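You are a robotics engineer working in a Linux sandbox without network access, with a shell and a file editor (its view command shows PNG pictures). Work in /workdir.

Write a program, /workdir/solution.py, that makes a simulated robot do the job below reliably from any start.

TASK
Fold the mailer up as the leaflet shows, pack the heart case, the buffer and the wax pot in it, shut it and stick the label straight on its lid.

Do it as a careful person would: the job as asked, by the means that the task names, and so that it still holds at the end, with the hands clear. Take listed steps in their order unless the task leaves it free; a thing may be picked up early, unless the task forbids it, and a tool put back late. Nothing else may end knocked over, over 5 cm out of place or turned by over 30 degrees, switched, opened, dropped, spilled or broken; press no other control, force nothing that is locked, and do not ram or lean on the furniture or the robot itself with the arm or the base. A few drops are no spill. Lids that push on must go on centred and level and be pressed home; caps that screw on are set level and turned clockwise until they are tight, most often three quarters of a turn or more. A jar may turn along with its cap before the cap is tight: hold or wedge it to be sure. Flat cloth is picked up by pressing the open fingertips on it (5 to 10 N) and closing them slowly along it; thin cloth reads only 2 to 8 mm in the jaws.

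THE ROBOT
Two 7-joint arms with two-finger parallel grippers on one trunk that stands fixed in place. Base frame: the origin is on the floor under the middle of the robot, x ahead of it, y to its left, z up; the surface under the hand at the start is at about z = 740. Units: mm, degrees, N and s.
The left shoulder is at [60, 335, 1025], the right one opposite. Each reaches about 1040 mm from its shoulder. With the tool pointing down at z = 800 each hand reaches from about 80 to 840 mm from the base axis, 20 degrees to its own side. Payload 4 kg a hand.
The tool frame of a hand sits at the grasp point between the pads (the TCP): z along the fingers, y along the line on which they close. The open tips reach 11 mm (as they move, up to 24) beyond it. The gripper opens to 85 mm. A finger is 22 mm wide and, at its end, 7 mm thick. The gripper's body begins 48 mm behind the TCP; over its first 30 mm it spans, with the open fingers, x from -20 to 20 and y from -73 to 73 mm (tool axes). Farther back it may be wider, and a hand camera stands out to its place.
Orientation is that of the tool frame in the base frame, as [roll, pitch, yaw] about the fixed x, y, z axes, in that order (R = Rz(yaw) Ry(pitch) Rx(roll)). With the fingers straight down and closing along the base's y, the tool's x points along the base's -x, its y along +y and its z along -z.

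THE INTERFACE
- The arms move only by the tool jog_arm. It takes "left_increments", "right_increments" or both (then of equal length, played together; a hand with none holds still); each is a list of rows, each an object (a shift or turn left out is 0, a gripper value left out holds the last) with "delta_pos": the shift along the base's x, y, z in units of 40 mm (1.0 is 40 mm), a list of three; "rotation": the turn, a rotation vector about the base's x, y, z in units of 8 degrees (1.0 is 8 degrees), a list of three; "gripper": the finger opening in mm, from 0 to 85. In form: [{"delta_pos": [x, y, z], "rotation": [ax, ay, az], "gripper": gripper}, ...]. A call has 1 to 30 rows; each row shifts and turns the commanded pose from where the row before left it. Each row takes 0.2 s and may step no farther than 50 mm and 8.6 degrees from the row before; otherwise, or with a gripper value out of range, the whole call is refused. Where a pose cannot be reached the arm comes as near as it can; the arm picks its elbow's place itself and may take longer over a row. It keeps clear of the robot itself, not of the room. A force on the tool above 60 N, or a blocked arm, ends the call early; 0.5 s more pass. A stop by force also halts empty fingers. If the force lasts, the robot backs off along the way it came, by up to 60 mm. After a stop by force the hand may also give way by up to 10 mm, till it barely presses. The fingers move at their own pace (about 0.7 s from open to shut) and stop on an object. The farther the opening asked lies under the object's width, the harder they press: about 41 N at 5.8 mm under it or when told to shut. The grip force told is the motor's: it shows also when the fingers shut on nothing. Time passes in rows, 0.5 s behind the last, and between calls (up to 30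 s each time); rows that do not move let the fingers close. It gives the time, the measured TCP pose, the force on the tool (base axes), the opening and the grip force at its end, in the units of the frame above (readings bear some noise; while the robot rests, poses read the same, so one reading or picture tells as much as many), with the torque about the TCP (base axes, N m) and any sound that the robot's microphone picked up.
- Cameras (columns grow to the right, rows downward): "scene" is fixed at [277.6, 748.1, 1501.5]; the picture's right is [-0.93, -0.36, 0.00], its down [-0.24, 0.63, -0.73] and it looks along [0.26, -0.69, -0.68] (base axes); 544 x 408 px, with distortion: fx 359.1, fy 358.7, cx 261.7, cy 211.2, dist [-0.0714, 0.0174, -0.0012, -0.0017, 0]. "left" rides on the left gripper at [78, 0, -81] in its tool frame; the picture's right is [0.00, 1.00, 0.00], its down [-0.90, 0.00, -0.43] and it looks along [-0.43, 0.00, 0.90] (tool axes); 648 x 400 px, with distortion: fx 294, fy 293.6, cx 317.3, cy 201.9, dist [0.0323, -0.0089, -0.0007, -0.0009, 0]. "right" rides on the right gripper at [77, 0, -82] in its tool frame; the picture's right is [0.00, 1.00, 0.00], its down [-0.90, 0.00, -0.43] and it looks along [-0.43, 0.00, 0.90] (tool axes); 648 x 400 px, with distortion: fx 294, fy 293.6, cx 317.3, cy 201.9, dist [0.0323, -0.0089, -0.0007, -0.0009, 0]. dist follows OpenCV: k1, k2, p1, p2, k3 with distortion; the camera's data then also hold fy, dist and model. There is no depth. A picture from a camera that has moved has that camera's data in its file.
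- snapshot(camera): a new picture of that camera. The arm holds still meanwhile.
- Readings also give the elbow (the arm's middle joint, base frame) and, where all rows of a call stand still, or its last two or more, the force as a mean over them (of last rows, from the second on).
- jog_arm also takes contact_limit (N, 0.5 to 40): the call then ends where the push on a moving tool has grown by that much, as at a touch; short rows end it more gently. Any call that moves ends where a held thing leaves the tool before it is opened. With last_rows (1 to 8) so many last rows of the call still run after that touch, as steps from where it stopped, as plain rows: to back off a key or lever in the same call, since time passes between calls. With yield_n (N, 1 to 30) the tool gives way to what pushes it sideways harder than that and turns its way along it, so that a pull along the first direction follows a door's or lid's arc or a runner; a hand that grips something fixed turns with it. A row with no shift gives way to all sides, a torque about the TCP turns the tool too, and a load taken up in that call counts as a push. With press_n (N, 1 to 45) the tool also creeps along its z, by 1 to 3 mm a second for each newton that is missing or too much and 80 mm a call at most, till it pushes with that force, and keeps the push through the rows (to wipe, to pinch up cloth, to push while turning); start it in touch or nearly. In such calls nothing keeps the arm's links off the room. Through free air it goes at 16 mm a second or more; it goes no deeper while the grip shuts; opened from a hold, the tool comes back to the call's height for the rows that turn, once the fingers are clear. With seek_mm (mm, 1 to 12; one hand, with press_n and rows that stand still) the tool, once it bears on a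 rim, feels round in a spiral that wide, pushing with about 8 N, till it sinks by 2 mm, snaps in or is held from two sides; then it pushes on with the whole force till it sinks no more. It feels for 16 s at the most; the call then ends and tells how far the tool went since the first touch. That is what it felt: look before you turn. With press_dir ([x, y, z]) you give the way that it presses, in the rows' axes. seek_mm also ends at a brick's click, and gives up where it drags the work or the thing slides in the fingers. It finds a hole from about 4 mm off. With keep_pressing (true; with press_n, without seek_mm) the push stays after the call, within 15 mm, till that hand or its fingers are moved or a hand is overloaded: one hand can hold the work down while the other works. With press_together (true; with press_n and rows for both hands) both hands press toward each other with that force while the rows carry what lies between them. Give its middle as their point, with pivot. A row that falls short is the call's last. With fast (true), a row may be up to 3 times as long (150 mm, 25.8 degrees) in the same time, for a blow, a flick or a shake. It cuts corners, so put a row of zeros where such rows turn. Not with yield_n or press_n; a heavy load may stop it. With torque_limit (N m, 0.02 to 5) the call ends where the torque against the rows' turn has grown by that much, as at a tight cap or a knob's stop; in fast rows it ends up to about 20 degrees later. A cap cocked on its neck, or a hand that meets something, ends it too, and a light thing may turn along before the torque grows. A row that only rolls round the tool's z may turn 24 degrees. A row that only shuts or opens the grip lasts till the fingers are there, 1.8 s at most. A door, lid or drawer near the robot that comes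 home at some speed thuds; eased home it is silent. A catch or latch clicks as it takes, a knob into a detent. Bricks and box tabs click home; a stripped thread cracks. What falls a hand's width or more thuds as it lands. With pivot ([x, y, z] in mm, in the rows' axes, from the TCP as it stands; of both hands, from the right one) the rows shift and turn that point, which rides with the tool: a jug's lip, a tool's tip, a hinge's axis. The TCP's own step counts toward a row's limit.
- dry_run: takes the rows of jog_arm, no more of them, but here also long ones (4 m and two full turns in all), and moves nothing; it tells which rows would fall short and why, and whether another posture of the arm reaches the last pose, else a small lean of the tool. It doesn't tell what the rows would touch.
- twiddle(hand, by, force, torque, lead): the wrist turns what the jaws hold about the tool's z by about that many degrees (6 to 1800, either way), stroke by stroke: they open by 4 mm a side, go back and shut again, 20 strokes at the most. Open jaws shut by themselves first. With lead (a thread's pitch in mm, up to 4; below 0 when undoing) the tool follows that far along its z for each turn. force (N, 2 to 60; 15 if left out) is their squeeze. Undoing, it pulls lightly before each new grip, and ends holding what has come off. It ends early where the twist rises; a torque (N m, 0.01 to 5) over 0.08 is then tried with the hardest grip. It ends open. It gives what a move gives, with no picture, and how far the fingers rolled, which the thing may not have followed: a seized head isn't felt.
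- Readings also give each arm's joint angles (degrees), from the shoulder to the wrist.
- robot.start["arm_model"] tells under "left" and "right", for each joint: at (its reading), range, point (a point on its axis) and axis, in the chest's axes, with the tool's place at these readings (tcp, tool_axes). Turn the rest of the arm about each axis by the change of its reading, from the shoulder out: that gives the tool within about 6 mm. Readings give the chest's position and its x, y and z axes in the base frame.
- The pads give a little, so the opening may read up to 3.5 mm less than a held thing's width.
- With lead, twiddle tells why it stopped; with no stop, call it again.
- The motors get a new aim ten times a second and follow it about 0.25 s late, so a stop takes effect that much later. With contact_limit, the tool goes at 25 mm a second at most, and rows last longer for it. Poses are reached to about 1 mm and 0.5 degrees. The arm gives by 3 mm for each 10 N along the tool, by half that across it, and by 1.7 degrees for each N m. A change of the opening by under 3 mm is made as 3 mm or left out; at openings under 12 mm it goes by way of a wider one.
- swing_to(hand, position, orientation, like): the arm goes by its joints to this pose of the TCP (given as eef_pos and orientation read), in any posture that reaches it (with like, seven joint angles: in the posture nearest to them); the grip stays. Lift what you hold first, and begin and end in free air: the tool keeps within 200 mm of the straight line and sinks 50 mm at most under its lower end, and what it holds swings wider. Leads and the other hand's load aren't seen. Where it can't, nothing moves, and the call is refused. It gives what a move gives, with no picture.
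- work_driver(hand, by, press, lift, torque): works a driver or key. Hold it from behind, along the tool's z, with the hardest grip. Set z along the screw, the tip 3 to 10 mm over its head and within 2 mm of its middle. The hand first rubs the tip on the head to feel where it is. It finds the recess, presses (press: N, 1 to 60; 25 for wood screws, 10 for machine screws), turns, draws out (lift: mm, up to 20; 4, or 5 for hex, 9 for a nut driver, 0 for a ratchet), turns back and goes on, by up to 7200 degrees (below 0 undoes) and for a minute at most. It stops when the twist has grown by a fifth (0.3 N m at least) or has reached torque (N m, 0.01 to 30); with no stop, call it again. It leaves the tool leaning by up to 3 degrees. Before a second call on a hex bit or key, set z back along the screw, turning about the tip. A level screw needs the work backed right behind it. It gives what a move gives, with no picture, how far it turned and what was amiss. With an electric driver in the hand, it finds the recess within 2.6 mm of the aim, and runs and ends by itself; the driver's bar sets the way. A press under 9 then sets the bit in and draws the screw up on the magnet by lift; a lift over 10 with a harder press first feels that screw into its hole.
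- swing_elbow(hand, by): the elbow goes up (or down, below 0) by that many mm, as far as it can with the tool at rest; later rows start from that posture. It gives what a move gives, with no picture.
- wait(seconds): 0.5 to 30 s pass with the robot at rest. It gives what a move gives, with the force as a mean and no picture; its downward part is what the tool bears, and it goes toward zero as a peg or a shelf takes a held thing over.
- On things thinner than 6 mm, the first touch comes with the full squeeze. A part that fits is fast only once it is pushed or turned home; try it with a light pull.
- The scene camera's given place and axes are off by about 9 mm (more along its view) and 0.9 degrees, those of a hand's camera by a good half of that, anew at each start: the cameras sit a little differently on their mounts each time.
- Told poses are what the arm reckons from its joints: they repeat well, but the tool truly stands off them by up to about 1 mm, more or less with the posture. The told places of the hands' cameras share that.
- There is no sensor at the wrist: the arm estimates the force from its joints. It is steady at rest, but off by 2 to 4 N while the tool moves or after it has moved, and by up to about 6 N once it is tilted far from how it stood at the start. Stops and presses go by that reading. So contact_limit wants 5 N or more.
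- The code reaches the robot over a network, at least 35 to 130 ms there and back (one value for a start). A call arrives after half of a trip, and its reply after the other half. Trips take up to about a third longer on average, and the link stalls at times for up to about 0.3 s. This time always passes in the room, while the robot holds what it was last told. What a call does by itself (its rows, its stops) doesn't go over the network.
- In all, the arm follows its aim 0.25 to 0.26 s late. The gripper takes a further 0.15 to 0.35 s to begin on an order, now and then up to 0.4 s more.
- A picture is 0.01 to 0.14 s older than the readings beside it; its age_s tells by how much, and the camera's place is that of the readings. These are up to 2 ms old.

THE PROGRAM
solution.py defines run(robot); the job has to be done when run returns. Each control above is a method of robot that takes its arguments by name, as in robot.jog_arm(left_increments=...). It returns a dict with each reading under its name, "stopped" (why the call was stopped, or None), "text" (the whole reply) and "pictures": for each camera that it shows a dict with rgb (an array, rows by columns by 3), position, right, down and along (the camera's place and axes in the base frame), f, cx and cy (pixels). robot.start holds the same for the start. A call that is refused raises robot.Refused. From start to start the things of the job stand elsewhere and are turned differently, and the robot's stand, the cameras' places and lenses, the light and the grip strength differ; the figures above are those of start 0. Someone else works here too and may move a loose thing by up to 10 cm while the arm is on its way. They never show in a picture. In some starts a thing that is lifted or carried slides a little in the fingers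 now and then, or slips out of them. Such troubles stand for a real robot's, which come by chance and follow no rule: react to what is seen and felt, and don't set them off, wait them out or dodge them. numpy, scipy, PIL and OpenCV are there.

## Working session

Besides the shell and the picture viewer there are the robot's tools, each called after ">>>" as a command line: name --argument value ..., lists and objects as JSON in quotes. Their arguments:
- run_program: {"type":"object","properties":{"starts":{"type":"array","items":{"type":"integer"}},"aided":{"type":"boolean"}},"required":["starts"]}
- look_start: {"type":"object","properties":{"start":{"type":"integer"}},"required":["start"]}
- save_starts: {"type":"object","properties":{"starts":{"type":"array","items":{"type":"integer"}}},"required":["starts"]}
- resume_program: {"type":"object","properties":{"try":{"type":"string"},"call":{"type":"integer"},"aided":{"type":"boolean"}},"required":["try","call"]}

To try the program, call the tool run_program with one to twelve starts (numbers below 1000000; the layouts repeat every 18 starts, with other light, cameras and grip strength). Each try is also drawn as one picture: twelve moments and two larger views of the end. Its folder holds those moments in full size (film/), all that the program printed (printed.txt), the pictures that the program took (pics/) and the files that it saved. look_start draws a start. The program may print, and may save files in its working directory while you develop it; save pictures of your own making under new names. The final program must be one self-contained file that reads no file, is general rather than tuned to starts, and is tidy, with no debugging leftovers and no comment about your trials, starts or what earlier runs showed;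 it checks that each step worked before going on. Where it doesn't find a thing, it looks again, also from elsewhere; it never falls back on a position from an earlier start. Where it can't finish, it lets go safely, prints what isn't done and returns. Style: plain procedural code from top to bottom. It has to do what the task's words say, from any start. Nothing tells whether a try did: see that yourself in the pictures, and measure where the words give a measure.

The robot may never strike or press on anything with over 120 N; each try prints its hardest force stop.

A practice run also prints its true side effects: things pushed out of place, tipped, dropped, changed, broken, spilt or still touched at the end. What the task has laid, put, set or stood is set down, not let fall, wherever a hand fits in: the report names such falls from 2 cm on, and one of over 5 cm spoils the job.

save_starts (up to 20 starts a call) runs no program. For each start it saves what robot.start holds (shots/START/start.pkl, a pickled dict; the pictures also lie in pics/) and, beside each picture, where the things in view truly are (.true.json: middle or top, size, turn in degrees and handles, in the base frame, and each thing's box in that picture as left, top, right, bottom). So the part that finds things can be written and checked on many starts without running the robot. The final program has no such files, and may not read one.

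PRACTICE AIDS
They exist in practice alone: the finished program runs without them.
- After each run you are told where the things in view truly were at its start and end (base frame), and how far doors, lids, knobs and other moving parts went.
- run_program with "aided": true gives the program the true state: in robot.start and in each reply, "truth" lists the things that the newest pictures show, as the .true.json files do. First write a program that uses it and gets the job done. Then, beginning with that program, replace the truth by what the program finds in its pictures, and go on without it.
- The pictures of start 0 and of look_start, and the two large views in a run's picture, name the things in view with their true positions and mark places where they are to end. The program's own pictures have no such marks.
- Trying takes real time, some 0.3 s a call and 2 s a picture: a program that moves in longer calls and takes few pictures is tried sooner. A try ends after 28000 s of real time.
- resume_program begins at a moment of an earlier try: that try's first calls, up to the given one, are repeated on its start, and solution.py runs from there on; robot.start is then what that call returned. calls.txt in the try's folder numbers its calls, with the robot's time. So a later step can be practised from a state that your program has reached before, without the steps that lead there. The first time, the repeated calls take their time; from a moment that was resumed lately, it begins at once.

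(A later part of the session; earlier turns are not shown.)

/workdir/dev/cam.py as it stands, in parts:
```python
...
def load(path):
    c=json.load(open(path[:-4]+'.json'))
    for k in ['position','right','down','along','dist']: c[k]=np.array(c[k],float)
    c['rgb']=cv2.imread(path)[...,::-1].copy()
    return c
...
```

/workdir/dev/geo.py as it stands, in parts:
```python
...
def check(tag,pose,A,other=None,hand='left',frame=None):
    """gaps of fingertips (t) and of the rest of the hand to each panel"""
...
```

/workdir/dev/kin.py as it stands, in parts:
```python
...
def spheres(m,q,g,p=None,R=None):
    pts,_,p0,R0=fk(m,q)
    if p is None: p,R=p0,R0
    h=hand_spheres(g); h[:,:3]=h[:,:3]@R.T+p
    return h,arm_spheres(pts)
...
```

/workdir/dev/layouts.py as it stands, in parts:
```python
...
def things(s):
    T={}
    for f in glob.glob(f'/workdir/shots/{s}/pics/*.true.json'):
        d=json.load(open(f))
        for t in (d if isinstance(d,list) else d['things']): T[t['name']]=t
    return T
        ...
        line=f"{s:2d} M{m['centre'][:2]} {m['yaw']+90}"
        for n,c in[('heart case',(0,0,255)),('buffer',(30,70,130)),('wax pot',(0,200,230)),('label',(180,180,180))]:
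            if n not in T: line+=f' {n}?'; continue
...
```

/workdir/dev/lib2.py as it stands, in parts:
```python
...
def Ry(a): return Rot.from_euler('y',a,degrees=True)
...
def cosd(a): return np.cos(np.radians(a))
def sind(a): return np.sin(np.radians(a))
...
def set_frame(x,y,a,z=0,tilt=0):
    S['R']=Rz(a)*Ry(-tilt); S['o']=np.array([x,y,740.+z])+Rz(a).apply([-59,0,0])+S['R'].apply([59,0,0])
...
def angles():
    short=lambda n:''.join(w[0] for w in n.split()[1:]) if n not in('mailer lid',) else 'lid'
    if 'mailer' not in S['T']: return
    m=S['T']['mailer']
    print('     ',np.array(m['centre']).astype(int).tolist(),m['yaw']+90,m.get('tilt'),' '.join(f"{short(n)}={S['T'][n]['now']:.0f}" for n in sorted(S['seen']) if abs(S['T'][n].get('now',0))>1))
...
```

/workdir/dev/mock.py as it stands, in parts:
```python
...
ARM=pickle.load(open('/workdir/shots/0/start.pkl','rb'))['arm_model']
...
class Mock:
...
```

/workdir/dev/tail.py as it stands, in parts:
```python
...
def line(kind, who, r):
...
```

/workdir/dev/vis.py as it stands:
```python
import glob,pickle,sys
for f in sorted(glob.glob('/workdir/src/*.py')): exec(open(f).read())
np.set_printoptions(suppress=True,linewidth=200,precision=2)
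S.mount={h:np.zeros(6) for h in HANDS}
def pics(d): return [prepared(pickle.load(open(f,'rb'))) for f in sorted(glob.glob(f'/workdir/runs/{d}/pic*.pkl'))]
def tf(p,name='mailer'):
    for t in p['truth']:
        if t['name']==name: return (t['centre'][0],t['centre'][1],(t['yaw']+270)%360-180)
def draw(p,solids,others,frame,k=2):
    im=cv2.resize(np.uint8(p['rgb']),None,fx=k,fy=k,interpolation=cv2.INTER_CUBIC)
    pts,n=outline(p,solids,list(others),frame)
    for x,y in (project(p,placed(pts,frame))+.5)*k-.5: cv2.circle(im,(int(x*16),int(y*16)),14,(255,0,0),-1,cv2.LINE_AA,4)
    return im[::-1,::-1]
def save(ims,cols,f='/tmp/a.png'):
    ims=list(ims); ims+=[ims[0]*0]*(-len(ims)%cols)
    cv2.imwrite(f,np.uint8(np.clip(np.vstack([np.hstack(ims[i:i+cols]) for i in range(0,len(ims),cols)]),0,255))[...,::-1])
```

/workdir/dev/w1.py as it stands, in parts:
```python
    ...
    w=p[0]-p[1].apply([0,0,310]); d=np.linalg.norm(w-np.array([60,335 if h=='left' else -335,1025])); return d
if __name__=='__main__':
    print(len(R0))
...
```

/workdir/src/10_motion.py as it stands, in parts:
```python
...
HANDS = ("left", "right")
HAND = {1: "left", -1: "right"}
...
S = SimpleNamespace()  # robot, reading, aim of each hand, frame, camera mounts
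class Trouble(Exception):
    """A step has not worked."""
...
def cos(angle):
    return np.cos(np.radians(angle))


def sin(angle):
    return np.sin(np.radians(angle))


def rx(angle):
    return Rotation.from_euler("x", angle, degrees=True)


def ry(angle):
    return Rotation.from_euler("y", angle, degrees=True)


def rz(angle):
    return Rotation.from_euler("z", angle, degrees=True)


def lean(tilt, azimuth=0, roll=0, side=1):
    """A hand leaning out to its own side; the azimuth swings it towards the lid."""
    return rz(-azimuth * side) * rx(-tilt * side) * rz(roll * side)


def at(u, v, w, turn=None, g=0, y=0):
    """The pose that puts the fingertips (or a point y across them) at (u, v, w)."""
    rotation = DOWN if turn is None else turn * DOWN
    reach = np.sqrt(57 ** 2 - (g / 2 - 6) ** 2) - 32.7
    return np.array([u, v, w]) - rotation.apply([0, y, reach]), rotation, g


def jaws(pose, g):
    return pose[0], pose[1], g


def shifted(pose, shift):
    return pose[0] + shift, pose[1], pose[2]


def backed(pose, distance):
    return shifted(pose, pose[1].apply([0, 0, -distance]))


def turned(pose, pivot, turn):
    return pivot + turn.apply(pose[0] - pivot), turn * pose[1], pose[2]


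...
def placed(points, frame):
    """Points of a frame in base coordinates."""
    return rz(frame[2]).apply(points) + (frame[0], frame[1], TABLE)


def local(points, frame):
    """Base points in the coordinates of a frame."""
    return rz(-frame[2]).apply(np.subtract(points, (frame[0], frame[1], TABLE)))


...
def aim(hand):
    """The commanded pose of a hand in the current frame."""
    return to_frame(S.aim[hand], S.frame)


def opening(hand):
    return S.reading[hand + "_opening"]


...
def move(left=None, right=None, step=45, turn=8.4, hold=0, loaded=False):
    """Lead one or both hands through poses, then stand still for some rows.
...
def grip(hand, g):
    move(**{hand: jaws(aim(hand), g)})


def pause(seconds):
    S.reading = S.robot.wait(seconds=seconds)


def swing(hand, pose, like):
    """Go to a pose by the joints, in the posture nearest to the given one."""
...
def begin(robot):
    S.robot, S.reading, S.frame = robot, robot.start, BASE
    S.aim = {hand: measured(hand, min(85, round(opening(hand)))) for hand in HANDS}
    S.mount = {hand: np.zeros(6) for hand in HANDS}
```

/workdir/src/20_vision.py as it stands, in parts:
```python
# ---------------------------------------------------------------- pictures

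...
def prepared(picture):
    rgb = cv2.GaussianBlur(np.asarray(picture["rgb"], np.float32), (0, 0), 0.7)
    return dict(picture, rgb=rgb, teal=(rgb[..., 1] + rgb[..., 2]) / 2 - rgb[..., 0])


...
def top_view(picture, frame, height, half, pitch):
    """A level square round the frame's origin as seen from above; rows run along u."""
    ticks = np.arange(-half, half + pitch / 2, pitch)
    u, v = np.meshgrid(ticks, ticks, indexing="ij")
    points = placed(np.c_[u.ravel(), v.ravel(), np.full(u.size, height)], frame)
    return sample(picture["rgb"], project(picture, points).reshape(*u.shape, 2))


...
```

```bash
cd /workdir; cat > src/15_shapes.py <<'E'
# ---------------------------------------------------------------- the mailer's shape

CARD = 2.7


def slab(corners, low=0.0, high=CARD):
    return np.array([(u, v, w) for u, v in corners for w in (low, high)], float)


def block(u0, u1, half_width, low=0.0, high=CARD):
    return slab([(u, v) for u in (u0, u1) for v in (-half_width, half_width)], low, high)


def both(solid):
    return [solid, solid * (1, -1, 1)]


def bent(solid, u, w, angle):
    """A solid folded forwards about the crease that runs across the mailer at (u, w)."""
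    return (u, 0, w) + ry(-angle).apply(solid - (u, 0, w))


EAR = slab([(61, 95), (61, 149.1), (115.8, 149.1), (129.5, 124.5), (131.5, 95)])
WING = slab([(136, 87), (142, 108), (157.2, 129.5), (184.7, 152.3), (218.3, 152.3), (241.6, 87)])
TUCK = np.vstack(both(slab([(248, 81.6), (300, 81.6), (310.4, 76.1), (316.7, 64.7)])))
OUTER = slab([(-59.9, 94), (59.9, 94), (59.9, 174), (-59.9, 174)])
INNER = slab([(-55.9, 174), (55.9, 174), (52.8, 252.7), (-52.8, 252.7)])
FLOOR = [block(-60, 60, 98), *both(OUTER), *both(INNER)]
FRONT = [block(-133.3, -59, 95), *both(EAR * (-1, 1, 1))]
BACK = [block(59, 133.3, 95), *both(EAR), block(133, 249, 87.2), *both(WING), TUCK]
BLANK = FLOOR + FRONT + BACK
FRONT_UP = block(-75, -45, 152, 12, 80)
BACK_UP = block(45, 75, 155, 12, 262)
BOX = block(-60.3, 60.3, 99.3, 0, 77.7)


E
cat > src/30_fold.py <<'E'
# ---------------------------------------------------------------- folding the walls

HOLD = rx(10) * rz(-90)


def rolled(pose, angle, edge=149):
    """A pose tipped with the mailer about one of its side edges."""
    return turned(pose, np.array([0, -edge * np.sign(angle), 0]), rx(angle))


def front_grip(roll=0):
    return rolled(at(-59, -30, 42, HOLD), roll)


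def back_grip(angle, roll=0, g=0, out=0):
    pose = at(114 + out * sin(15), 80 + out * cos(15), CARD / 2, lean(90, 15, 180), g=0)
    return jaws(rolled(turned(pose, np.array([59, 0, CARD / 2]), ry(-angle)), roll), g)


def holds_card(hand):
    return 1.5 < opening(hand) < 6


def crease_front_wall():
    """The left hand pins the floor; the right one lifts the wall's edge and folds it far over."""
    pin = lean(45, 0, 180)
    g, y = 50, 28.5
    move(left=[at(45, 45, 110, pin), at(45, 42, 16, pin)], right=[at(-155, 0, 100, g=g), at(-155, 0, 12, g=g)])
    move(left=at(35, 43, -12, pin), right=at(-152, 0, 0, rz(-5), g), step=9)
    move(right=at(-135, y, 0, rz(-5), g, y), step=4)
    under = rz(5) * rx(10)
    move(right=[at(-140, -y, 0, rz(-5) * rx(10), g, -y), at(-134, -y, 0.3, under, g, -y)], turn=3)
    arc = [at(u, 0, w, g=g) for u, w in [(-100, 48), (-70, 58), (-48, 56), (-30, 47), (-17, 33), (-14, 27)]]
    move(right=[at(-131, -y, 14, under, g, -y), at(-120, -y, 30, under, g, -y)] + arc, step=14)
    pause(7)
    move(right=[at(-48, 0, 56, g=54), at(-90, 0, 65, g=54)], step=20)
    move(left=[at(45, 50, 45, pin), at(45, 150, 130, pin)], right=[at(-90, -10, 110, g=54), at(-62, -60, 210, HOLD, 85)])


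def raise_front_wall():
    for _ in range(3):
        crease_front_wall()
        refit("right", FLOOR + BACK, [FRONT_UP])
        move(right=[at(-62, -40, 100, HOLD, 72), at(-62, -30, 44, HOLD, 72)], step=35)
        move(right=front_grip(), hold=3)
        if holds_card("right"):
            return
        grip("right", 72)
        move(right=at(-100, -40, 110, HOLD, 72))
    raise Trouble("the front wall does not stand up")


def slide_mailer(hand, place):
    """Slide the mailer, held by one wall, to another place on the table."""
    hold = aim(hand)
    move(**{hand: shifted(hold, (0, 0, 2))})
    S.frame = place
    move(**{hand: [shifted(hold, (0, 0, 2)), hold]}, step=20, turn=5)


def raise_back_wall():
    """The right hand tips the blank, so that the left one can take the back wall by its faces."""
    move(left=back_grip(0, 17, 36, 95), right=front_grip(17), turn=6)
    move(left=back_grip(0, 17, 36), step=30)
    grip("left", 0)
    if not holds_card("left"):
        raise Trouble("the back wall is not in the fingers")
    way = [(15, 17), (30, 16), (45, 13), (60, 9), (75, 4), (90, 0)]
    move(left=[back_grip(*stage) for stage in way], right=[front_grip(roll) for _, roll in way], turn=6)
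    move(left=shifted(aim("left"), (0, 0, -4)))
    grip("right", 44)
    move(right=[backed(aim("right"), 65), at(-30, -130, 190, lean(15, 0, 20, -1), 85)])
    refit("right", FLOOR, [FRONT_UP, BACK_UP])


def ear_pose(side, end, angle, out=0):
    """The fingertips behind an ear (end -1 is the front) that is folded by this angle."""
    gap = 11 * abs(cos(angle)) + 4.5 * sin(angle) + CARD / 2 + out
    return at(end * (59 - 38 * sin(angle) + gap * cos(angle)), side * (95 + 38 * cos(angle) + gap * sin(angle)),
              14, lean(50, 0, 0, side))


def fold_ears(side):
    hand, slant = HAND[side], lean(50, 0, 0, side)
    for end in (-1, 1):
        move(**{hand: [at(end * 97, side * 185, 58, slant), ear_pose(side, end, 0, 24)]})
        move(**{hand: [ear_pose(side, end, a) for a in (10, 30, 50, 70, 90, 110, 130, 145, 160)]}, step=14, hold=12)
        move(**{hand: [ear_pose(side, end, a, 3) for a in (130, 100, 70)] + [at(end * 20, side * 185, 55, slant)]}, step=30)


def wall_turn(side, tilt, pitch=18):
    """The hands' attitude at a side wall; the left one looks away from the right one's camera."""
    return ry(-pitch) * lean(tilt, 0, 180) if side > 0 else lean(tilt, 0, 0, -1)


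def wall_pose(side, rise, roll, tilt, g):
    """The outer finger on the inner wall, with the outer wall risen and both top creases rolled."""
    top = np.array([98 + 75 * cos(rise) + 7 * cos(rise + roll), CARD / 2 + 75 * sin(rise) + 7 * sin(rise + roll)])
    angle = rise + 2 * roll
    v, w = top + (42 * cos(angle) + 5 * sin(angle), 42 * sin(angle) - 5 * cos(angle))
    return at(-12, side * v, w, wall_turn(side, tilt, 18 * rise / 90), g, g / 2 + 3.5)


def astride_pose(side, tilt, g, w=72, squeeze=0):
    """The fingers astride the wall's top, the outer one flat against its outside."""
    position, rotation, _ = at(-23.7 if side > 0 else -12, side * 99.35, w, wall_turn(side, tilt), g, -g / 2)
    return position + rotation.apply([0, 0, 38]), rotation, max(6, g - squeeze)


def fold_side_wall(side):
    """Raise the outer wall, roll the inner one over the ears and press its tabs into the slots."""
    hand, other = HAND[side], HAND[-side]
    hold = aim(other)
    tipped = rolled(hold, 13, 99.5) if side > 0 else rolled(hold, -10)
    low = wall_turn(side, 53, 0)
    move(**{hand: [at(-12, side * 280, 55, low), at(-12, side * 275, 24 if side > 0 else 16, low)], other: [hold, tipped]})
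    move(**{hand: at(-12, side * 228, 22 if side > 0 else 16, low)}, step=30)
    move(**{hand: wall_pose(side, 20, 0, 53, 0), other: hold}, turn=4)
    way = [(32, 1, 53, 0), (45, 2, 52, 0), (60, 4, 50, 0), (75, 6, 45, 0), (90, 8, 40, 0)]
    move(**{hand: [wall_pose(side, *stage) for stage in way]}, step=20)
    way = [(14, 36, 12), (20, 32, 24), (26, 29, 36), (32, 26, 48), (38, 23, 58), (45, 20, 62)]
    move(**{hand: [wall_pose(side, 90, *stage) for stage in way]}, step=20)
    move(**{hand: [wall_pose(side, 90, *stage) for stage in [(51, 15, 59), (56, 9, 55), (62, 3, 48)]]}, step=20)
    move(**{hand: [astride_pose(side, -4, 45, 76), astride_pose(side, -10, 41, 74), astride_pose(side, -15, 37)]})
    for tilt, g in [(-12, 31), (-9, 25), (-6, 19), (-3, 14), (0, 9.7)]:
        move(**{hand: astride_pose(side, tilt, g, squeeze=4)})
    upright = wall_turn(side, 0)
    move(**{hand: at(-12, side * 94.5, 0.5 if side > 0 else -9.5, upright, 6)}, step=5)
    grip(hand, 13)
    move(**{hand: at(-12, side * 94.5, 40, upright, 13)}, step=20)


def change_sides():
    """The right hand holds the finished wall, and the left one lets go of the back wall."""
    grip("right", 0)
    move(left=shifted(aim("left"), (0, 0, 4)))
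    grip("left", 36)
    move(left=[backed(aim("left"), 95), at(30, 210, 100, lean(65, 0, 180)), at(-20, 210, 90, lean(50, 0, 270)),
               at(-60, 195, 65, lean(50))])


def fold_walls(place):
    raise_front_wall()
    slide_mailer("right", place)
    raise_back_wall()
    fold_ears(-1)
    fold_side_wall(-1)
    change_sides()
    fold_ears(1)
    move(left=[at(0, 230, 90, lean(53, 0, 270)), at(-12, 280, 60, lean(53, 0, 180))])
    fold_side_wall(1)


E
cat > src/50_shut.py <<'E'
# ---------------------------------------------------------------- shutting the lid

HINGE = np.array([59, 0, 76.35])
LID = 114


def corner_pose(side, g=0, out=0):
    """The fingers on a top corner of the upright lid."""
    return at(59, side * (58 + out * 0.707), 173 + out * 0.707, lean(45, 0, 90, side), g)


def wing_pose(side, angle, out=0):
    gap = 11 * abs(cos(angle)) + 3 * sin(angle) + CARD / 2 + out
    return at(59 - 45 * sin(angle) + gap * cos(angle), side * (87 + 45 * cos(angle) + gap * sin(angle)), 136,
              lean(65, -angle / 15, 180 * (side > 0), side))


def fold_wing(side):
    hand, slant = HAND[side], lean(65, 0, 180 * (side > 0), side)
    move(**{hand: [at(20, side * 195, 150, slant), at(90, side * 190, 140, slant), wing_pose(side, 0, 12)]})
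    move(**{hand: [wing_pose(side, a) for a in (10, 30, 50, 70, 90, 110, 130, 145, 160, 170, 178)]}, step=14)
    pause(4)
    move(**{hand: [wing_pose(side, a, 4) for a in (150, 120, 90)] + [at(0, side * 160, 150, slant)]}, step=30)


def take_corner(side):
    hand = HAND[side]
    move(**{hand: [corner_pose(side, 36, 90), corner_pose(side, 36)]})
    grip(hand, 0)


def fold_wings():
    """Each wing is folded flat against the lid while the other hand holds the lid."""
    move(left=at(-20, 150, 150, lean(40, 0, 180)), right=at(-20, -170, 210, lean(30, 0, 45, -1), 36))
    take_corner(-1)
    fold_wing(1)
    move(left=at(10, 170, 220, lean(55, 0, 135), 36))
    take_corner(1)
    grip("right", 30)
    move(right=[corner_pose(-1, 30, 90), at(10, -190, 200, lean(55, 0, 45, -1))])
    fold_wing(-1)


def steady_pose(w):
    """One finger on top of the right wall."""
    return at(-15, -96, w, lean(35, 0, 0, -1), 14, 7)


def tuck_grip(angle, g=0, out=0):
    pose = at(59, 10 + out * sin(42), HINGE[2] + LID + 36 + out * cos(42), lean(42, 0, 90), g)
    return turned(turned(pose, HINGE + (0, 0, LID), ry(-angle)), HINGE, ry(angle / 20))


def vee_pose(lid, tuck, g=None, out=0):
    """One finger on the tuck flap and the other behind the lid, at these two fold angles."""
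    angle = lid + tuck
    gap = CARD / 2 + out + 7 * max(0, cos(angle))
    u = 59 - LID * sin(lid) - 36 * sin(angle) + gap * cos(angle)
    w = HINGE[2] + LID * cos(lid) + 36 * cos(angle) + gap * sin(angle)
    if g is None:
        g = 59 - (w - HINGE[2]) * sin(lid) / cos(lid) + CARD / 2 / cos(lid) - u
    return at(u, 0, w, rz(90), g, g / 2)


def lid_pose(angle, radius, g, tilt=0):
    """The rear finger on the lid, this far from its hinge."""
    return at(59 - radius * sin(angle) + CARD / 2 * cos(angle), 0, HINGE[2] + radius * cos(angle) + CARD / 2 * sin(angle),
              ry(-tilt) * rz(90), g, -g / 2)


def crease_tuck_flap():
    move(right=[steady_pose(110), steady_pose(82)])
    move(right=steady_pose(62), step=6)
    grip("left", 24)
    move(left=[corner_pose(1, 24, 50), tuck_grip(0, 24, 60), tuck_grip(0, 24)])
    grip("left", 0)
    move(left=[tuck_grip(a) for a in (16, 32, 48, 64, 80, 90, 100)], hold=4)
    move(left=[tuck_grip(a) for a in (85, 70, 56)])
    grip("left", 24)
    move(left=[tuck_grip(56, 24, 60), at(0, 50, 290, lean(15, 0, 90), 40), vee_pose(0, 55, 44, 30)])


def tuck_in():
    """Bring the lid down with the flap bent under it, so that the flap enters behind the front wall."""
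    way = [(0, 60, 44), (5, 75, 44), (9, 90, 42), (14, 100), (25, 105), (37, 111), (46, 116)]
    move(left=[vee_pose(*stage) for stage in way], step=14)
    move(left=[turned(vee_pose(46, 116), HINGE, ry(-a)) for a in (7, 14, 20)])
    for stage in [(68, 74, 48, 15), (74, 78, 52, 8)]:
        move(left=lid_pose(*stage), step=10)
    move(left=[lid_pose(80, 82, 52)] + [lid_pose(a, 85, 50) for a in (86, 90, 93, 96)], step=6)
    pause(3)
    move(left=shifted(aim("left"), (0, 0, 30)), right=steady_pose(100), step=10)


def shut_lid():
    fold_wings()
    crease_tuck_flap()
    tuck_in()


E
cat > /tmp/m2.py <<'E'
import sys; sys.path.insert(0,'/workdir/dev')
exec(open('/workdir/dev/vis.py').read())
from mock import Mock
def refit(*a,**k): pass
def holds_card(h): return True
M=Mock(0); begin(M); S.frame=(517,-25,-16)
swing('left',at(45,120,200,lean(30,0,180)),[0,45,-15,90,10,50,-30])
fold_walls((490,-20,0))
grip('right',24); grip('left',24); move(left=backed(aim('left'),70),right=backed(aim('right'),70))
shut_lid()
E
python /tmp/m2.py | awk '{print}' | cut -c1-110 | awk 'NR%3==0 || /ERR/'
```

```text
crease_front_wall:29 t8 l[-11,73,-42,76,-7,45,14] r[30,47,-28,102,33,39,83] gap121/237
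crease_front_wall:34 t15 l[-11,73,-42,76,-7,45,14] r[16,53,-34,84,33,53,104] gap16/178
raise_front_wall:44 t29 l[-19,62,-44,67,-8,68,12] r[21,39,-17,106,9,29,33] gap135/247
slide_mailer:58 t33 l[-19,62,-44,67,-8,68,12] r[15,39,-24,107,12,31,47] gap145/255
raise_back_wall:65 t37 l[-21,87,-51,58,-18,71,22] r[-14,41,-44,115,5,23,65] gap189/380
raise_back_wall:71 t43 l[-42,98,-71,91,10,37,100] r[15,39,-23,107,12,31,47] gap122/285
fold_ears:87 t53 l[-42,98,-71,91,10,37,100] r[-39,77,-61,114,33,17,157] gap163/388
fold_ears:87 t62 l[-42,98,-71,91,10,37,100] r[-38,83,-68,101,39,30,154] gap143/380
fold_side_wall:117 t67 l[-45,107,-75,87,9,44,106] r[-64,94,-79,102,46,53,162] gap322/553
fold_side_wall:122 t72 l[-42,98,-71,91,10,37,100] r[-24,56,-67,106,49,44,119] gap142/368
fold_side_wall:126 t76 l[-42,98,-71,91,10,37,100] r[7,56,-50,92,53,68,106] gap112/216
fold_side_wall:126 t78 l[-42,98,-71,91,10,37,100] r[-2,54,-54,97,52,59,108] gap130/262
fold_side_wall:129 t82 l[-42,98,-71,91,10,37,100] r[-3,58,-51,100,57,52,106] gap122/253
change_sides:136 t85 l[-42,98,-72,91,10,37,100] r[-5,53,-55,99,52,57,110] gap136/277
change_sides:138 t94 l[-20,46,-7,119,-60,52,-111] r[-5,53,-55,99,52,57,110] gap230/325
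fold_ears:88 t103 l[-18,49,-7,112,-60,52,-116] r[-5,53,-55,99,52,57,110] gap136/273
fold_ears:88 t112 l[-16,51,-7,104,-57,55,-122] r[-5,53,-55,99,52,57,110] gap137/274
fold_side_wall:117 t119 l[-48,68,-45,106,-14,37,31] r[-19,55,-61,106,52,46,116] gap305/447
fold_side_wall:122 t125 l[13,32,-17,121,-31,4,8] r[-5,53,-55,99,52,57,110] gap71/169
fold_side_wall:126 t128 l[74,48,45,105,-21,33,-27] r[-5,53,-55,99,52,57,110] gap40/53
fold_side_wall:126 t131 l[65,41,36,113,-25,21,-17] r[-5,53,-55,99,52,57,110] gap56/97
fold_side_wall:129 t134 l[57,43,26,115,-29,12,-12] r[-5,53,-55,99,52,57,110] gap69/119
<module>:9 t137 l[61,38,32,115,-26,19,-13] r[-5,53,-55,99,52,57,110] gap58/112
take_corner:28 t142 l[5,30,10,111,-56,58,43] r[-31,54,-61,93,1,42,78] gap204/395
fold_wing:21 t149 l[-1,47,-4,113,-93,59,68] r[-31,54,-61,93,1,42,78] gap98/355
take_corner:28 t159 l[1,38,-8,94,-51,54,116] r[-31,54,-61,93,1,42,78] gap104/319
fold_wings:40 t163 l[1,38,-8,94,-51,54,116] r[-59,67,-80,99,13,54,124] gap126/335
fold_wing:23 t175 l[1,38,-8,94,-51,54,116] r[-60,91,-90,103,34,51,158] gap115/373
crease_tuck_flap:74 t179 l[1,38,-8,94,-51,54,116] r[-38,66,-70,111,47,35,133] gap159/316
crease_tuck_flap:77 t185 l[81,101,85,145,-175,106,175] ERR68 r[-38,66,-70,111,47,35,133] gap109/166
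crease_tuck_flap:78 t187 l[74,80,104,136,-135,110,161] ERR40 r[-38,66,-70,111,47,35,133] gap109/166
crease_tuck_flap:80 t191 l[59,63,94,49,-72,110,84] r[-38,66,-70,111,47,35,133] gap125/158
tuck_in:89 t197 l[91,74,99,100,-76,81,101] r[-38,66,-70,111,47,35,133] gap41/167
tuck_in:92 t204 l[82,71,93,89,-71,93,98] r[-40,63,-75,110,43,39,133] gap12/176
```

```bash
cd /workdir; for r in 045 047 048 052 053; do echo $r; grep -v '^left\|^right\|^chest\|^time' runs/${r}_start0/printed.txt | grep -B1 '^      \[.*\]\[' | grep -v '^--' | awk '/^#/{t=$1" "$3" "$4} /^      \[/{print t,$0}' | cut -c1-130 | sed 's/, /,/g'; done; python /tmp/m2.py | cut -c1-110 | sed -n '56,95p' | cut -d' ' -f1,3,5-
```

```text
045
#43 turned: L[-58.9,194.0,61.2]       [-21,46,-8,119,-60,50,-112][341,443,1317] [-6,55,-58,99,54,59,108][398,-373,
#46 ear: L[-19.1,184.7,45.9]       [-18,50,-8,112,-60,51,-116][364,436,1296] [-6,55,-58,99,54,59,107][398,-373,127
#49 ears: L[21.3,185.0,45.8]       [-16,52,-7,104,-58,54,-122][377,426,1284] [-6,55,-58,99,54,59,108][398,-373,127
#50 turned: L[-10.8,285.2,61.2]       [-54,64,-46,102,-11,47,30][274,638,1216] [-6,55,-58,99,54,59,108][398,-373,1
#51 rolled: L[-10.4,279.5,16.5]       [-52,69,-44,101,-10,43,32][293,644,1181] [-18,56,-63,105,54,49,114][388,-447,
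#54 A90: L[-10.5,93.2,123.9]       [-31,44,-56,124,-23,4,21][304,488,1329] [-6,55,-58,99,54,58,108][397,-374,1273]
#55 B45: L[-6.9,82.7,76.5]       [12,32,-18,121,-29,4,6][279,289,1382] [-6,54,-58,99,54,58,108][397,-373,1273]
047
#65 end: L[-11.7,94.5,40.3]       [56,37,25,115,-14,17,-25][206,121,1359] [-6,54,-57,99,54,59,108][397,-373,1273]
048
#70 corner: L[-19.2,149.6,141.0]       [-9,32,-10,111,-48,50,36][277,370,1383] [-32,55,-63,93,4,43,76][344,-520,12
#71 behind: L[83.9,132.6,136.7]       [-19,55,-16,90,-58,66,48][385,446,1266] [-32,55,-63,93,4,43,76][344,-520,127
#72 wing: L[43.9,42.0,136.6]       [-16,51,-26,112,-86,44,67][370,424,1293] [-32,55,-63,93,4,42,75][342,-520,1272]
#77 corner: L[58.6,57.7,173.2]       [-12,42,-30,92,-34,47,104][333,395,1338] [-32,55,-63,93,4,43,76][344,-520,127
#80 behind: L[59.1,57.8,173.3]       [-12,42,-30,92,-34,46,104][333,395,1339] [-49,93,-90,88,34,55,161][329,-654,1
#81 wing: L[59.7,58.4,173.6]       [-12,42,-31,93,-35,46,104][330,395,1341] [-46,82,-78,112,42,18,140][341,-638,10
052
#89 flap: L[59.4,10.6,226.5]       [-4,37,-28,86,-31,50,91][310,352,1363] [-40,67,-74,111,48,37,132][350,-585,1193
#90 creased: L[32.9,11.0,188.3]       [-6,81,-42,139,32,-99,146][472,379,1095] [-40,67,-74,110,48,37,132][350,-584,
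#93 let go:       [-33,46,-78,139,-21,-38,124][305,503,1320] [-40,67,-74,110,48,37,132][350,-584,1193]
#94 above: L[72.1,0.6,240.5]       [33,46,-5,46,4,88,53][315,173,1320] [-40,67,-74,111,48,37,132][350,-584,1194]
053
fold_side_wall:120 l[-31,44,-56,124,-24,4,22] gap118/192
fold_side_wall:122 l[13,32,-17,121,-31,4,8] gap71/169
fold_side_wall:123 l[59,36,29,114,-26,19,-12] gap53/115
fold_side_wall:124 l[76,51,47,103,-20,36,-30] gap33/41
fold_side_wall:126 l[74,48,45,105,-21,33,-27] gap40/53
fold_side_wall:126 l[72,46,43,108,-22,29,-24] gap45/67
fold_side_wall:126 l[69,43,39,110,-23,25,-21] gap50/82
fold_side_wall:126 l[65,41,36,113,-25,21,-17] gap56/97
fold_side_wall:126 l[60,39,31,115,-26,18,-13] gap61/113
fold_side_wall:128 l[57,43,26,115,-29,12,-12] gap61/113
fold_side_wall:129 l[57,43,26,115,-29,12,-12] gap69/119
fold_side_wall:130 l[61,38,32,115,-26,19,-13] gap60/112
<module>:9 l[61,38,32,115,-26,19,-13] gap59/112
<module>:9 l[61,38,32,115,-26,19,-13] gap58/112
<module>:9 l[71,30,42,115,-20,28,-19] gap60/118
fold_wings:34 l[5,30,10,111,-56,58,43] gap99/186
take_corner:28 l[5,30,10,111,-56,58,43] gap204/395
take_corner:29 l[5,30,10,111,-56,58,43] gap208/395
fold_wing:20 l[-8,54,2,91,-69,76,55] gap185/436
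fold_wing:21 l[-1,47,-4,113,-93,59,68] gap98/355
fold_wing:23 l[-13,47,2,107,-67,75,64] gap115/373
fold_wings:37 l[-12,33,0,103,-57,73,90] gap209/433
take_corner:28 l[1,38,-8,94,-51,54,116] gap104/319
take_corner:29 l[1,38,-8,94,-51,54,116] gap102/319
fold_wings:39 l[1,38,-8,94,-51,54,116] gap103/319
fold_wings:40 l[1,38,-8,94,-51,54,116] gap126/335
fold_wing:20 l[1,38,-8,94,-51,54,116] gap185/443
fold_wing:21 l[1,38,-8,94,-51,54,116] gap98/355
fold_wing:23 l[1,38,-8,94,-51,54,116] gap115/373
crease_tuck_flap:72 l[1,38,-8,94,-51,54,116] gap159/317
crease_tuck_flap:73 l[1,38,-8,94,-51,54,116] gap161/316
crease_tuck_flap:74 l[1,38,-8,94,-51,54,116] gap159/316
crease_tuck_flap:75 l[9,34,-7,87,-46,57,101] gap130/265
crease_tuck_flap:76 l[9,34,-7,87,-46,57,101] gap134/265
crease_tuck_flap:77 l[81,101,85,145,-175,106,175] r[-38,66,-70,111,47,35,133] gap109/166
crease_tuck_flap:78 l[74,80,104,136,-135,110,161] r[-38,66,-70,111,47,35,133] gap109/166
crease_tuck_flap:79 l[75,79,103,136,-135,109,162] gap112/194
crease_tuck_flap:80 l[59,63,94,49,-72,110,84] gap125/158
tuck_in:86 l[76,70,93,81,-71,96,96] gap53/143
tuck_in:87 l[93,77,100,103,-79,77,102] gap36/157
```

```bash
cd /workdir; cat > /tmp/g.py <<'E'
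exec(open('/workdir/dev/geo.py').read())
exec(open('/workdir/dev/base.py').read())
set_frame(490,-20,0)
A=dict(front=90,back=90,feL=90,feR=90,beL=90,beR=90,outL=90,outR=90,topL=90,topR=90,inL=90,inR=90,wingL=100,wingR=100)
def fg(ps,l,v,x,g=0,out=0):
    p=at(59,v+out*sind(l),76.35+114+x+out*cosd(l),lean(l,0,270),g=g)
    return turned(turned(p,[59,0,190.35],Ry(-ps)),[59,0,76.35],Ry(ps/20))
for l,v,x in[(80,55,42),(70,55,42),(70,58,40),(60,50,36)]:
  for wl in(85,105):
    for ps,g in[(0,24),(56,24),(100,3)]:
        check(f'{l} {v} {x} w{wl} {ps}',fg(ps,l,v,x,g),dict(A,flap=ps,lid=-ps/20,wingL=wl))
check('corner',at(59,58,173,lean(45,0,270),g=36),A)
E
python /tmp/g.py | sed 's/flap t[-0-9]*\/[-0-9]*\(@\[[-0-9,]*\]\)\?//'; grep -h "llw=" runs/048_start0/printed.txt runs/052_start0/printed.txt | cut -c1-140 | tail -12
```

```text
80 55 42 w85 0: | low 152 wrist 490
80 55 42 w85 56: | low 156 wrist 417
80 55 42 w85 100:  wingL t16/-3@[5,-10,36] | low 120 wrist 414
80 55 42 w105 0: | low 152 wrist 490
80 55 42 w105 56: | low 156 wrist 417
80 55 42 w105 100:  wingL t3/-3@[5,-10,20] | low 120 wrist 414
70 55 42 w85 0: | low 177 wrist 493
70 55 42 w85 56: | low 175 wrist 370
70 55 42 w85 100:  wingL t16/-3@[-12,-12,45] | low 119 wrist 360
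70 55 42 w105 0: | low 177 wrist 493
70 55 42 w105 56: | low 175 wrist 370
70 55 42 w105 100:  wingL t3/-3@[5,-10,20] | low 119 wrist 360
70 58 40 w85 0: | low 175 wrist 493
70 58 40 w85 56: | low 173 wrist 371
70 58 40 w85 100:  wingL t13/-2@[-12,-12,45] | low 119 wrist 362
70 58 40 w105 0: | low 175 wrist 493
70 58 40 w105 56: | low 173 wrist 371
70 58 40 w105 100:  wingL t0/-3@[5,-10,20] | low 119 wrist 362
60 50 36 w85 0: | low 197 wrist 501
60 50 36 w85 56: | low 181 wrist 333
60 50 36 w85 100:  wingL t21/-8@[-9,-26,52] | low 118 wrist 318
60 50 36 w105 0: | low 197 wrist 501
60 50 36 w105 56: | low 181 wrist 333
60 50 36 w105 100:  wingL t8/-2@[5,-10,28] | low 118 wrist 318
corner: wingL t6/3@[7,-22,20] | low 178 wrist 508
      [493, -20, 742] -1.0 0 bw=90 lbe=90 liw=92 llw=172 low=90 lwt=87 rlw=1 rwt=84
      [489, -20, 742] 0.0 0 lbe=90 liw=92 llw=100 low=90 lwt=87 rbe=90 rlw=1 rwt=84
      [490, -19, 742] 0.0 0 lbe=90 liw=92 llw=100 lwt=87 rbe=90 riw=96 rlw=1 rwt=84
      [490, -19, 742] 0.0 0 lbe=90 llw=100 lwt=87 rbe=90 riw=96 rlw=1 row=90 rwt=84
      [492, -19, 742] 1.0 0 bw=90 llw=100 lwt=87 rbe=90 riw=96 rlw=172 row=90 rwt=84
      [491, -19, 742] 0.0 0 lbe=90 llw=100 lwt=87 rbe=90 rfe=90 riw=96 rlw=100 row=90 rwt=84
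      [491, -19, 741] 0.0 0 bw=90 fw=89 llw=100 rbe=90 rfe=90 riw=96 rlw=100 row=90 rwt=84
      [493, -18, 742] 0.0 0 fw=89 llw=100 lwt=87 lid=-2 rbe=90 rfe=90 riw=96 rlw=100 row=90 rwt=84 tf=98
      [493, -18, 741] 0.0 0 bw=89 fw=89 llw=100 rbe=90 rfe=90 riw=96 rlw=100 row=90 rwt=84 tf=51
      [493, -18, 741] 0.0 0 bw=89 fw=89 llw=100 rbe=90 rfe=90 riw=96 rlw=100 row=90 rwt=84 tf=51
```

```bash
cd /workdir; sed -i 's/^for l,v,x in.*/for l,v,x in[(70,58,52),(65,55,50),(60,55,50)]:/; s/(100,3)\]/(94,3),(100,3)]/; s/\[(0,24),(56,24),/[/' /tmp/g.py; python /tmp/g.py | sed 's/flap t[-0-9]*\/[-0-9]*\(@\[[-0-9,]*\]\)\?//'
```

```text
70 58 52 w85 94:  wingL t16/6 | low 127 wrist 345
70 58 52 w85 100:  wingL t14/-0@[5,-10,36] | low 118 wrist 351
70 58 52 w105 94:  wingL t4/6 | low 127 wrist 345
70 58 52 w105 100:  wingL t-0/1@[5,-10,20] | low 118 wrist 351
65 55 50 w85 94:  wingL t19/3@[9,-26,52] | low 127 wrist 321
65 55 50 w85 100:  wingL t17/-0@[5,-10,36] | low 117 wrist 328
65 55 50 w105 94:  wingL t6/5 | low 127 wrist 321
65 55 50 w105 100:  wingL t2/-1@[5,-10,20] | low 117 wrist 328
60 55 50 w85 94:  wingL t19/2@[9,-26,52] | low 127 wrist 296
60 55 50 w85 100:  wingL t17/0@[12,-12,45] | low 117 wrist 305
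60 55 50 w105 94:  wingL t6/5 | low 127 wrist 296
60 55 50 w105 100:  wingL t2/-1@[5,-10,20] | low 117 wrist 305
corner: wingL t6/3@[7,-22,20] | low 178 wrist 508
```

```bash
cd /workdir; python - <<'E'
import re
s=open('src/50_shut.py').read()
s=s.replace("lean(45, 0, 90, side), g)","lean(45, 0, 270 if side > 0 else 90, side), g)")
s=s.replace("pose = at(59, 10 + out * sin(42), HINGE[2] + LID + 36 + out * cos(42), lean(42, 0, 90), g)","pose = at(59, 58 + out * sin(70), HINGE[2] + LID + 50 + out * cos(70), lean(70, 0, 270), g)")
s=s.replace("at(10, 170, 220, lean(55, 0, 135), 36)","at(10, 170, 220, lean(55, 0, 225), 36)")
s=s.replace("[corner_pose(1, 24, 50), tuck_grip(0, 24, 60), tuck_grip(0, 24)]","[corner_pose(1, 24, 60), tuck_grip(0, 30, 50), tuck_grip(0, 30)]")
s=s.replace("(16, 32, 48, 64, 80, 90, 100)], hold=4","(16, 32, 48, 64, 80, 94)], hold=10").replace("(85, 70, 56)","(80, 66, 52)")
s=s.replace("move(left=[tuck_grip(56, 24, 60), at(0, 50, 290, lean(15, 0, 90), 40), vee_pose(0, 55, 44, 30)])","move(left=[tuck_grip(52, 24, 55), at(0, 110, 270, lean(35, 0, 150), 40), at(10, 20, 270, lean(8, 0, 95), 44), vee_pose(0, 55, 44, 30)])")
s=s.replace("move(left=shifted(aim(\"left\"), (0, 0, 30)), right=steady_pose(100), step=10)","move(left=shifted(aim(\"left\"), (0, 0, 30)), step=10)")
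open('src/50_shut.py','w').write(s)
E
cat > dev/w2.py <<'E'
import sys; sys.path.insert(0,'/workdir/dev')
exec(open('/workdir/dev/vis.py').read())
import mock,io,contextlib,itertools
from multiprocessing import Pool
def refit(*a,**k): pass
def holds_card(h): return True
def trial(W):
    M=mock.Mock(0,False); begin(M); S.frame=W; out=io.StringIO()
    with contextlib.redirect_stdout(out):
        if sys.argv[1]=='walls':
            swing('left',at(45,150,130,lean(45,0,180)),[-19,62,-44,67,-8,68,12]); swing('right',front_grip(),[15,39,-24,107,12,31,47])
            raise_back_wall(); fold_ears(-1); fold_side_wall(-1); change_sides(); fold_ears(1)
            move(left=[at(0, 230, 90, lean(53, 0, 270)), at(-12, 280, 60, lean(53, 0, 180))]); fold_side_wall(1)
        else:
            swing('left',at(-20,150,150,lean(40,0,180)),[-9,32,-10,111,-48,50,36]); swing('right',at(-20,-170,210,lean(30,0,45,-1)),[-32,45,-50,100,4,43,76])
            shut_lid()
    L=out.getvalue().strip().split('\n')
    return W,[l.split()[0]+' '+' '.join(w for w in l.split()[2:] if w.startswith(('ERR','gap'))).replace('gap','g')+('L' if 'ERR' in l.split(' r[')[0] else 'R' if 'ERR' in l else '') for l in L if l]
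if __name__=='__main__':
    for W,L in Pool(2).imap(trial,eval(sys.argv[2])): print(W,'ok' if not L else f'{len(L)}: '+'; '.join(L[:3]))
E
export OMP_NUM_THREADS=1; time python dev/w2.py walls "list(itertools.product((430,490,550),(-90,20,130),(-15,-5,5,15)))"
```

```text
(430, -90, -15) 2: fold_ears:86 ERR24 g248/462R; fold_ears:87 ERR11 g163/388R
(430, -90, -5) ok
(430, -90, 5) 1: fold_ears:86 ERR2 g196/315L
(430, -90, 15) 6: change_sides:138 ERR30 g155/298L; change_sides:138 ERR59 g230/325L; fold_ears:86 ERR104 g196/315L
(430, 20, -15) 2: fold_ears:86 ERR106 g248/411R; fold_ears:87 ERR67 g163/388R
(430, 20, -5) ok
(430, 20, 5) ok
(430, 20, 15) 5: change_sides:138 ERR21 g230/325L; fold_ears:86 ERR79 g196/315L; fold_ears:87 ERR48 g119/262L
(430, 130, -15) 4: raise_back_wall:63 ERR12 g147/253L; fold_ears:86 ERR107 g248/315R; fold_ears:87 ERR20 g163/363R
(430, 130, -5) ok
(430, 130, 5) ok
(430, 130, 15) 2: fold_side_wall:120 ERR7 g118/192L; fold_side_wall:122 ERR9 g71/169L
(490, -90, -15) 3: raise_back_wall:63 ERR149 g147/283L; raise_back_wall:64 ERR111 g183/305L; raise_back_wall:65 ERR14 g189/305L
(490, -90, -5) ok
(490, -90, 5) ok
(490, -90, 15) 1: fold_ears:86 ERR17 g196/315L
(490, 20, -15) 3: raise_back_wall:63 ERR172 g147/283L; raise_back_wall:64 ERR117 g183/267L; fold_ears:86 ERR13 g248/440R
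(490, 20, -5) ok
(490, 20, 5) ok
(490, 20, 15) ok
(490, 130, -15) 5: raise_back_wall:63 ERR30 g147/253L; raise_back_wall:64 ERR23 g183/226L; raise_back_wall:65 ERR4 g189/226L
(490, 130, -5) 1: raise_back_wall:63 ERR5 g147/283L
(490, 130, 5) ok
(490, 130, 15) ok
(550, -90, -15) 4: raise_back_wall:63 ERR228 g147/283L; raise_back_wall:64 ERR223 g183/320L; raise_back_wall:65 ERR152 g189/320L
(550, -90, -5) 2: raise_back_wall:63 ERR88 g147/283L; raise_back_wall:64 ERR50 g183/341L
(550, -90, 5) ok
(550, -90, 15) 3: fold_ears:86 ERR30 g212/433R; fold_side_wall:116 ERR14 g293/527R; fold_side_wall:117 ERR11 g322/515R
(550, 20, -15) 4: raise_back_wall:63 ERR64 g147/280L; raise_back_wall:64 ERR56 g183/255L; raise_back_wall:65 ERR34 g189/255L
(550, 20, -5) 2: raise_back_wall:63 ERR23 g147/283L; raise_back_wall:64 ERR16 g183/269L
(550, 20, 5) ok
(550, 20, 15) ok
(550, 130, -15) 4: raise_back_wall:63 ERR209 g147/236L; raise_back_wall:64 ERR195 g183/223L; raise_back_wall:65 ERR195 g189/223L
(550, 130, -5) 4: raise_back_wall:63 ERR220 g147/283L; raise_back_wall:64 ERR181 g183/246L; raise_back_wall:65 ERR54 g189/246L
(550, 130, 5) 1: raise_back_wall:63 ERR1 g147/283L
(550, 130, 15) ok
real	0m51.791s
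user	1m25.059s
sys	0m0.286s
```

```bash
cd /workdir; cat > dev/w3.py <<'E'
import sys; sys.path.insert(0,'/workdir/dev')
exec(open('/workdir/dev/vis.py').read())
import mock,kin
def refit(*a,**k): pass
def holds_card(h): return True
W=(490,0,0); M=mock.Mock(0,False); begin(M); S.frame=W
swing('left',at(45,120,200,lean(30,0,180)),[0,45,-15,90,10,50,-30])
fold_walls(W); n1=len(M.hist)
grip('right',24); grip('left',24); move(left=backed(aim('left'),70),right=backed(aim('right'),70))
swing('left',at(-20,150,150,lean(40,0,180)),[-9,32,-10,111,-48,50,36])
shut_lid()
im=np.full((700,1100,3),255,np.uint8); px=lambda u,v:(int(550-v),int(400-u))
for lim,col in((75+8,(255,200,120)),(17+4,(0,0,220))):
    for who,st in M.hist:
        for h,(p,R,g,q) in st.items():
            a,b=kin.spheres(mock.ARM[h],q,g,p,R.as_matrix()); s=np.vstack([a,b]); s[:,:3]=local(s[:,:3],W)
            for x,y,z,r in s[s[:,2]-s[:,3]<lim]: cv2.circle(im,px(x,y),int(np.sqrt(r*r-max(0,z-lim)**2)),col,-1)
for so in BLANK: cv2.polylines(im,[cv2.convexHull(np.int32([px(u,v) for u,v,w in so]))],True,(0,120,0))
for u in range(-300,400,50):
    for v in range(-550,550,50): cv2.circle(im,px(u,v),2 if u%100==0 and v%100==0 else 1,(0,0,0),-1)
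from layouts import things
for s in range(18):
    T=things(s); m=T['mailer']['centre']; t=T['label']
    f=(t['centre'][0]-m[0],t['centre'][1]-m[1],t['yaw']+90)
    P=placed(block(-45.5,94,58),f); cv2.polylines(im,[cv2.convexHull(np.int32([px(u,v) for u,v,w in P]))],True,(150,0,150)); cv2.putText(im,str(s),px(f[0],f[1]),0,0.5,(150,0,150))
    for n in('heart case','buffer','wax pot'):
        t=T[n]; f=(t['centre'][0]-m[0],t['centre'][1]-m[1],t['yaw']); P=placed(block(-t['size'][0]/2,t['size'][0]/2,t['size'][1]/2),f)
        cv2.polylines(im,[cv2.convexHull(np.int32([px(u,v) for u,v,w in P]))],True,(90,90,90)); cv2.putText(im,str(s),px(f[0],f[1]+8),0,0.45,(0,0,0))
cv2.imwrite('/tmp/a.png',im)
E
python dev/w3.py
```

```text
(no output)
```

View /tmp/a.png

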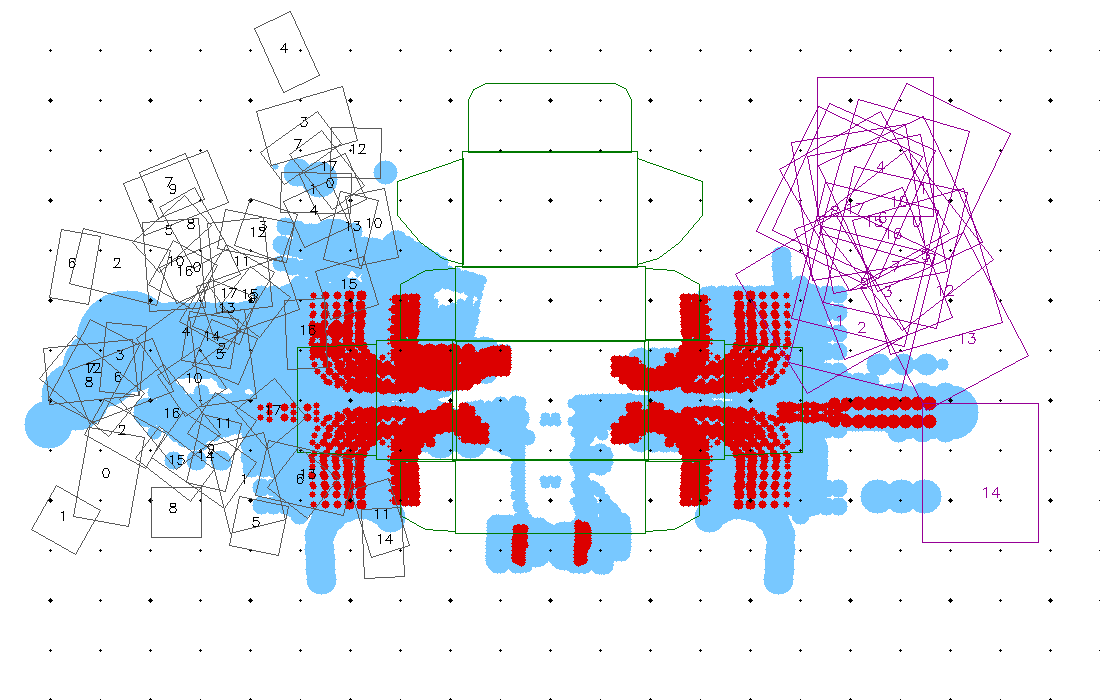

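```bash
cd /workdir; cat > /tmp/v2.py <<'E'
exec(open('/workdir/dev/vis.py').read())
sys.path.insert(0,'/workdir/dev'); from layouts import things
ims=[]
for s in range(18):
    st=pickle.load(open(f'/workdir/shots/{s}/start.pkl','rb')); m=things(s)['mailer']['centre']
    V=[top_view(prepared(dict(st['pictures'][h],hand=h)),(m[0]+110,m[1],0),0,440,3) for h in HANDS]
    im=np.where((V[0].max(2)<45)[...,None],V[1],V[0]); h=im.shape[1]//2; im[:,:h]=np.where((V[1].max(2)<45)[...,None],V[0],V[1])[:,:h]
    im=np.uint8(im[::-1,::-1][:280]).copy()
    for u in(-150,350,400,450): y=int((550-u)/3); cv2.line(im,(0,y),(300,y),(255,0,0),1)
    cv2.putText(im,str(s),(5,20),0,0.6,(255,255,0),2); ims.append(im)
save(ims,6)
E
python /tmp/v2.py
```

```text
(no output)
```

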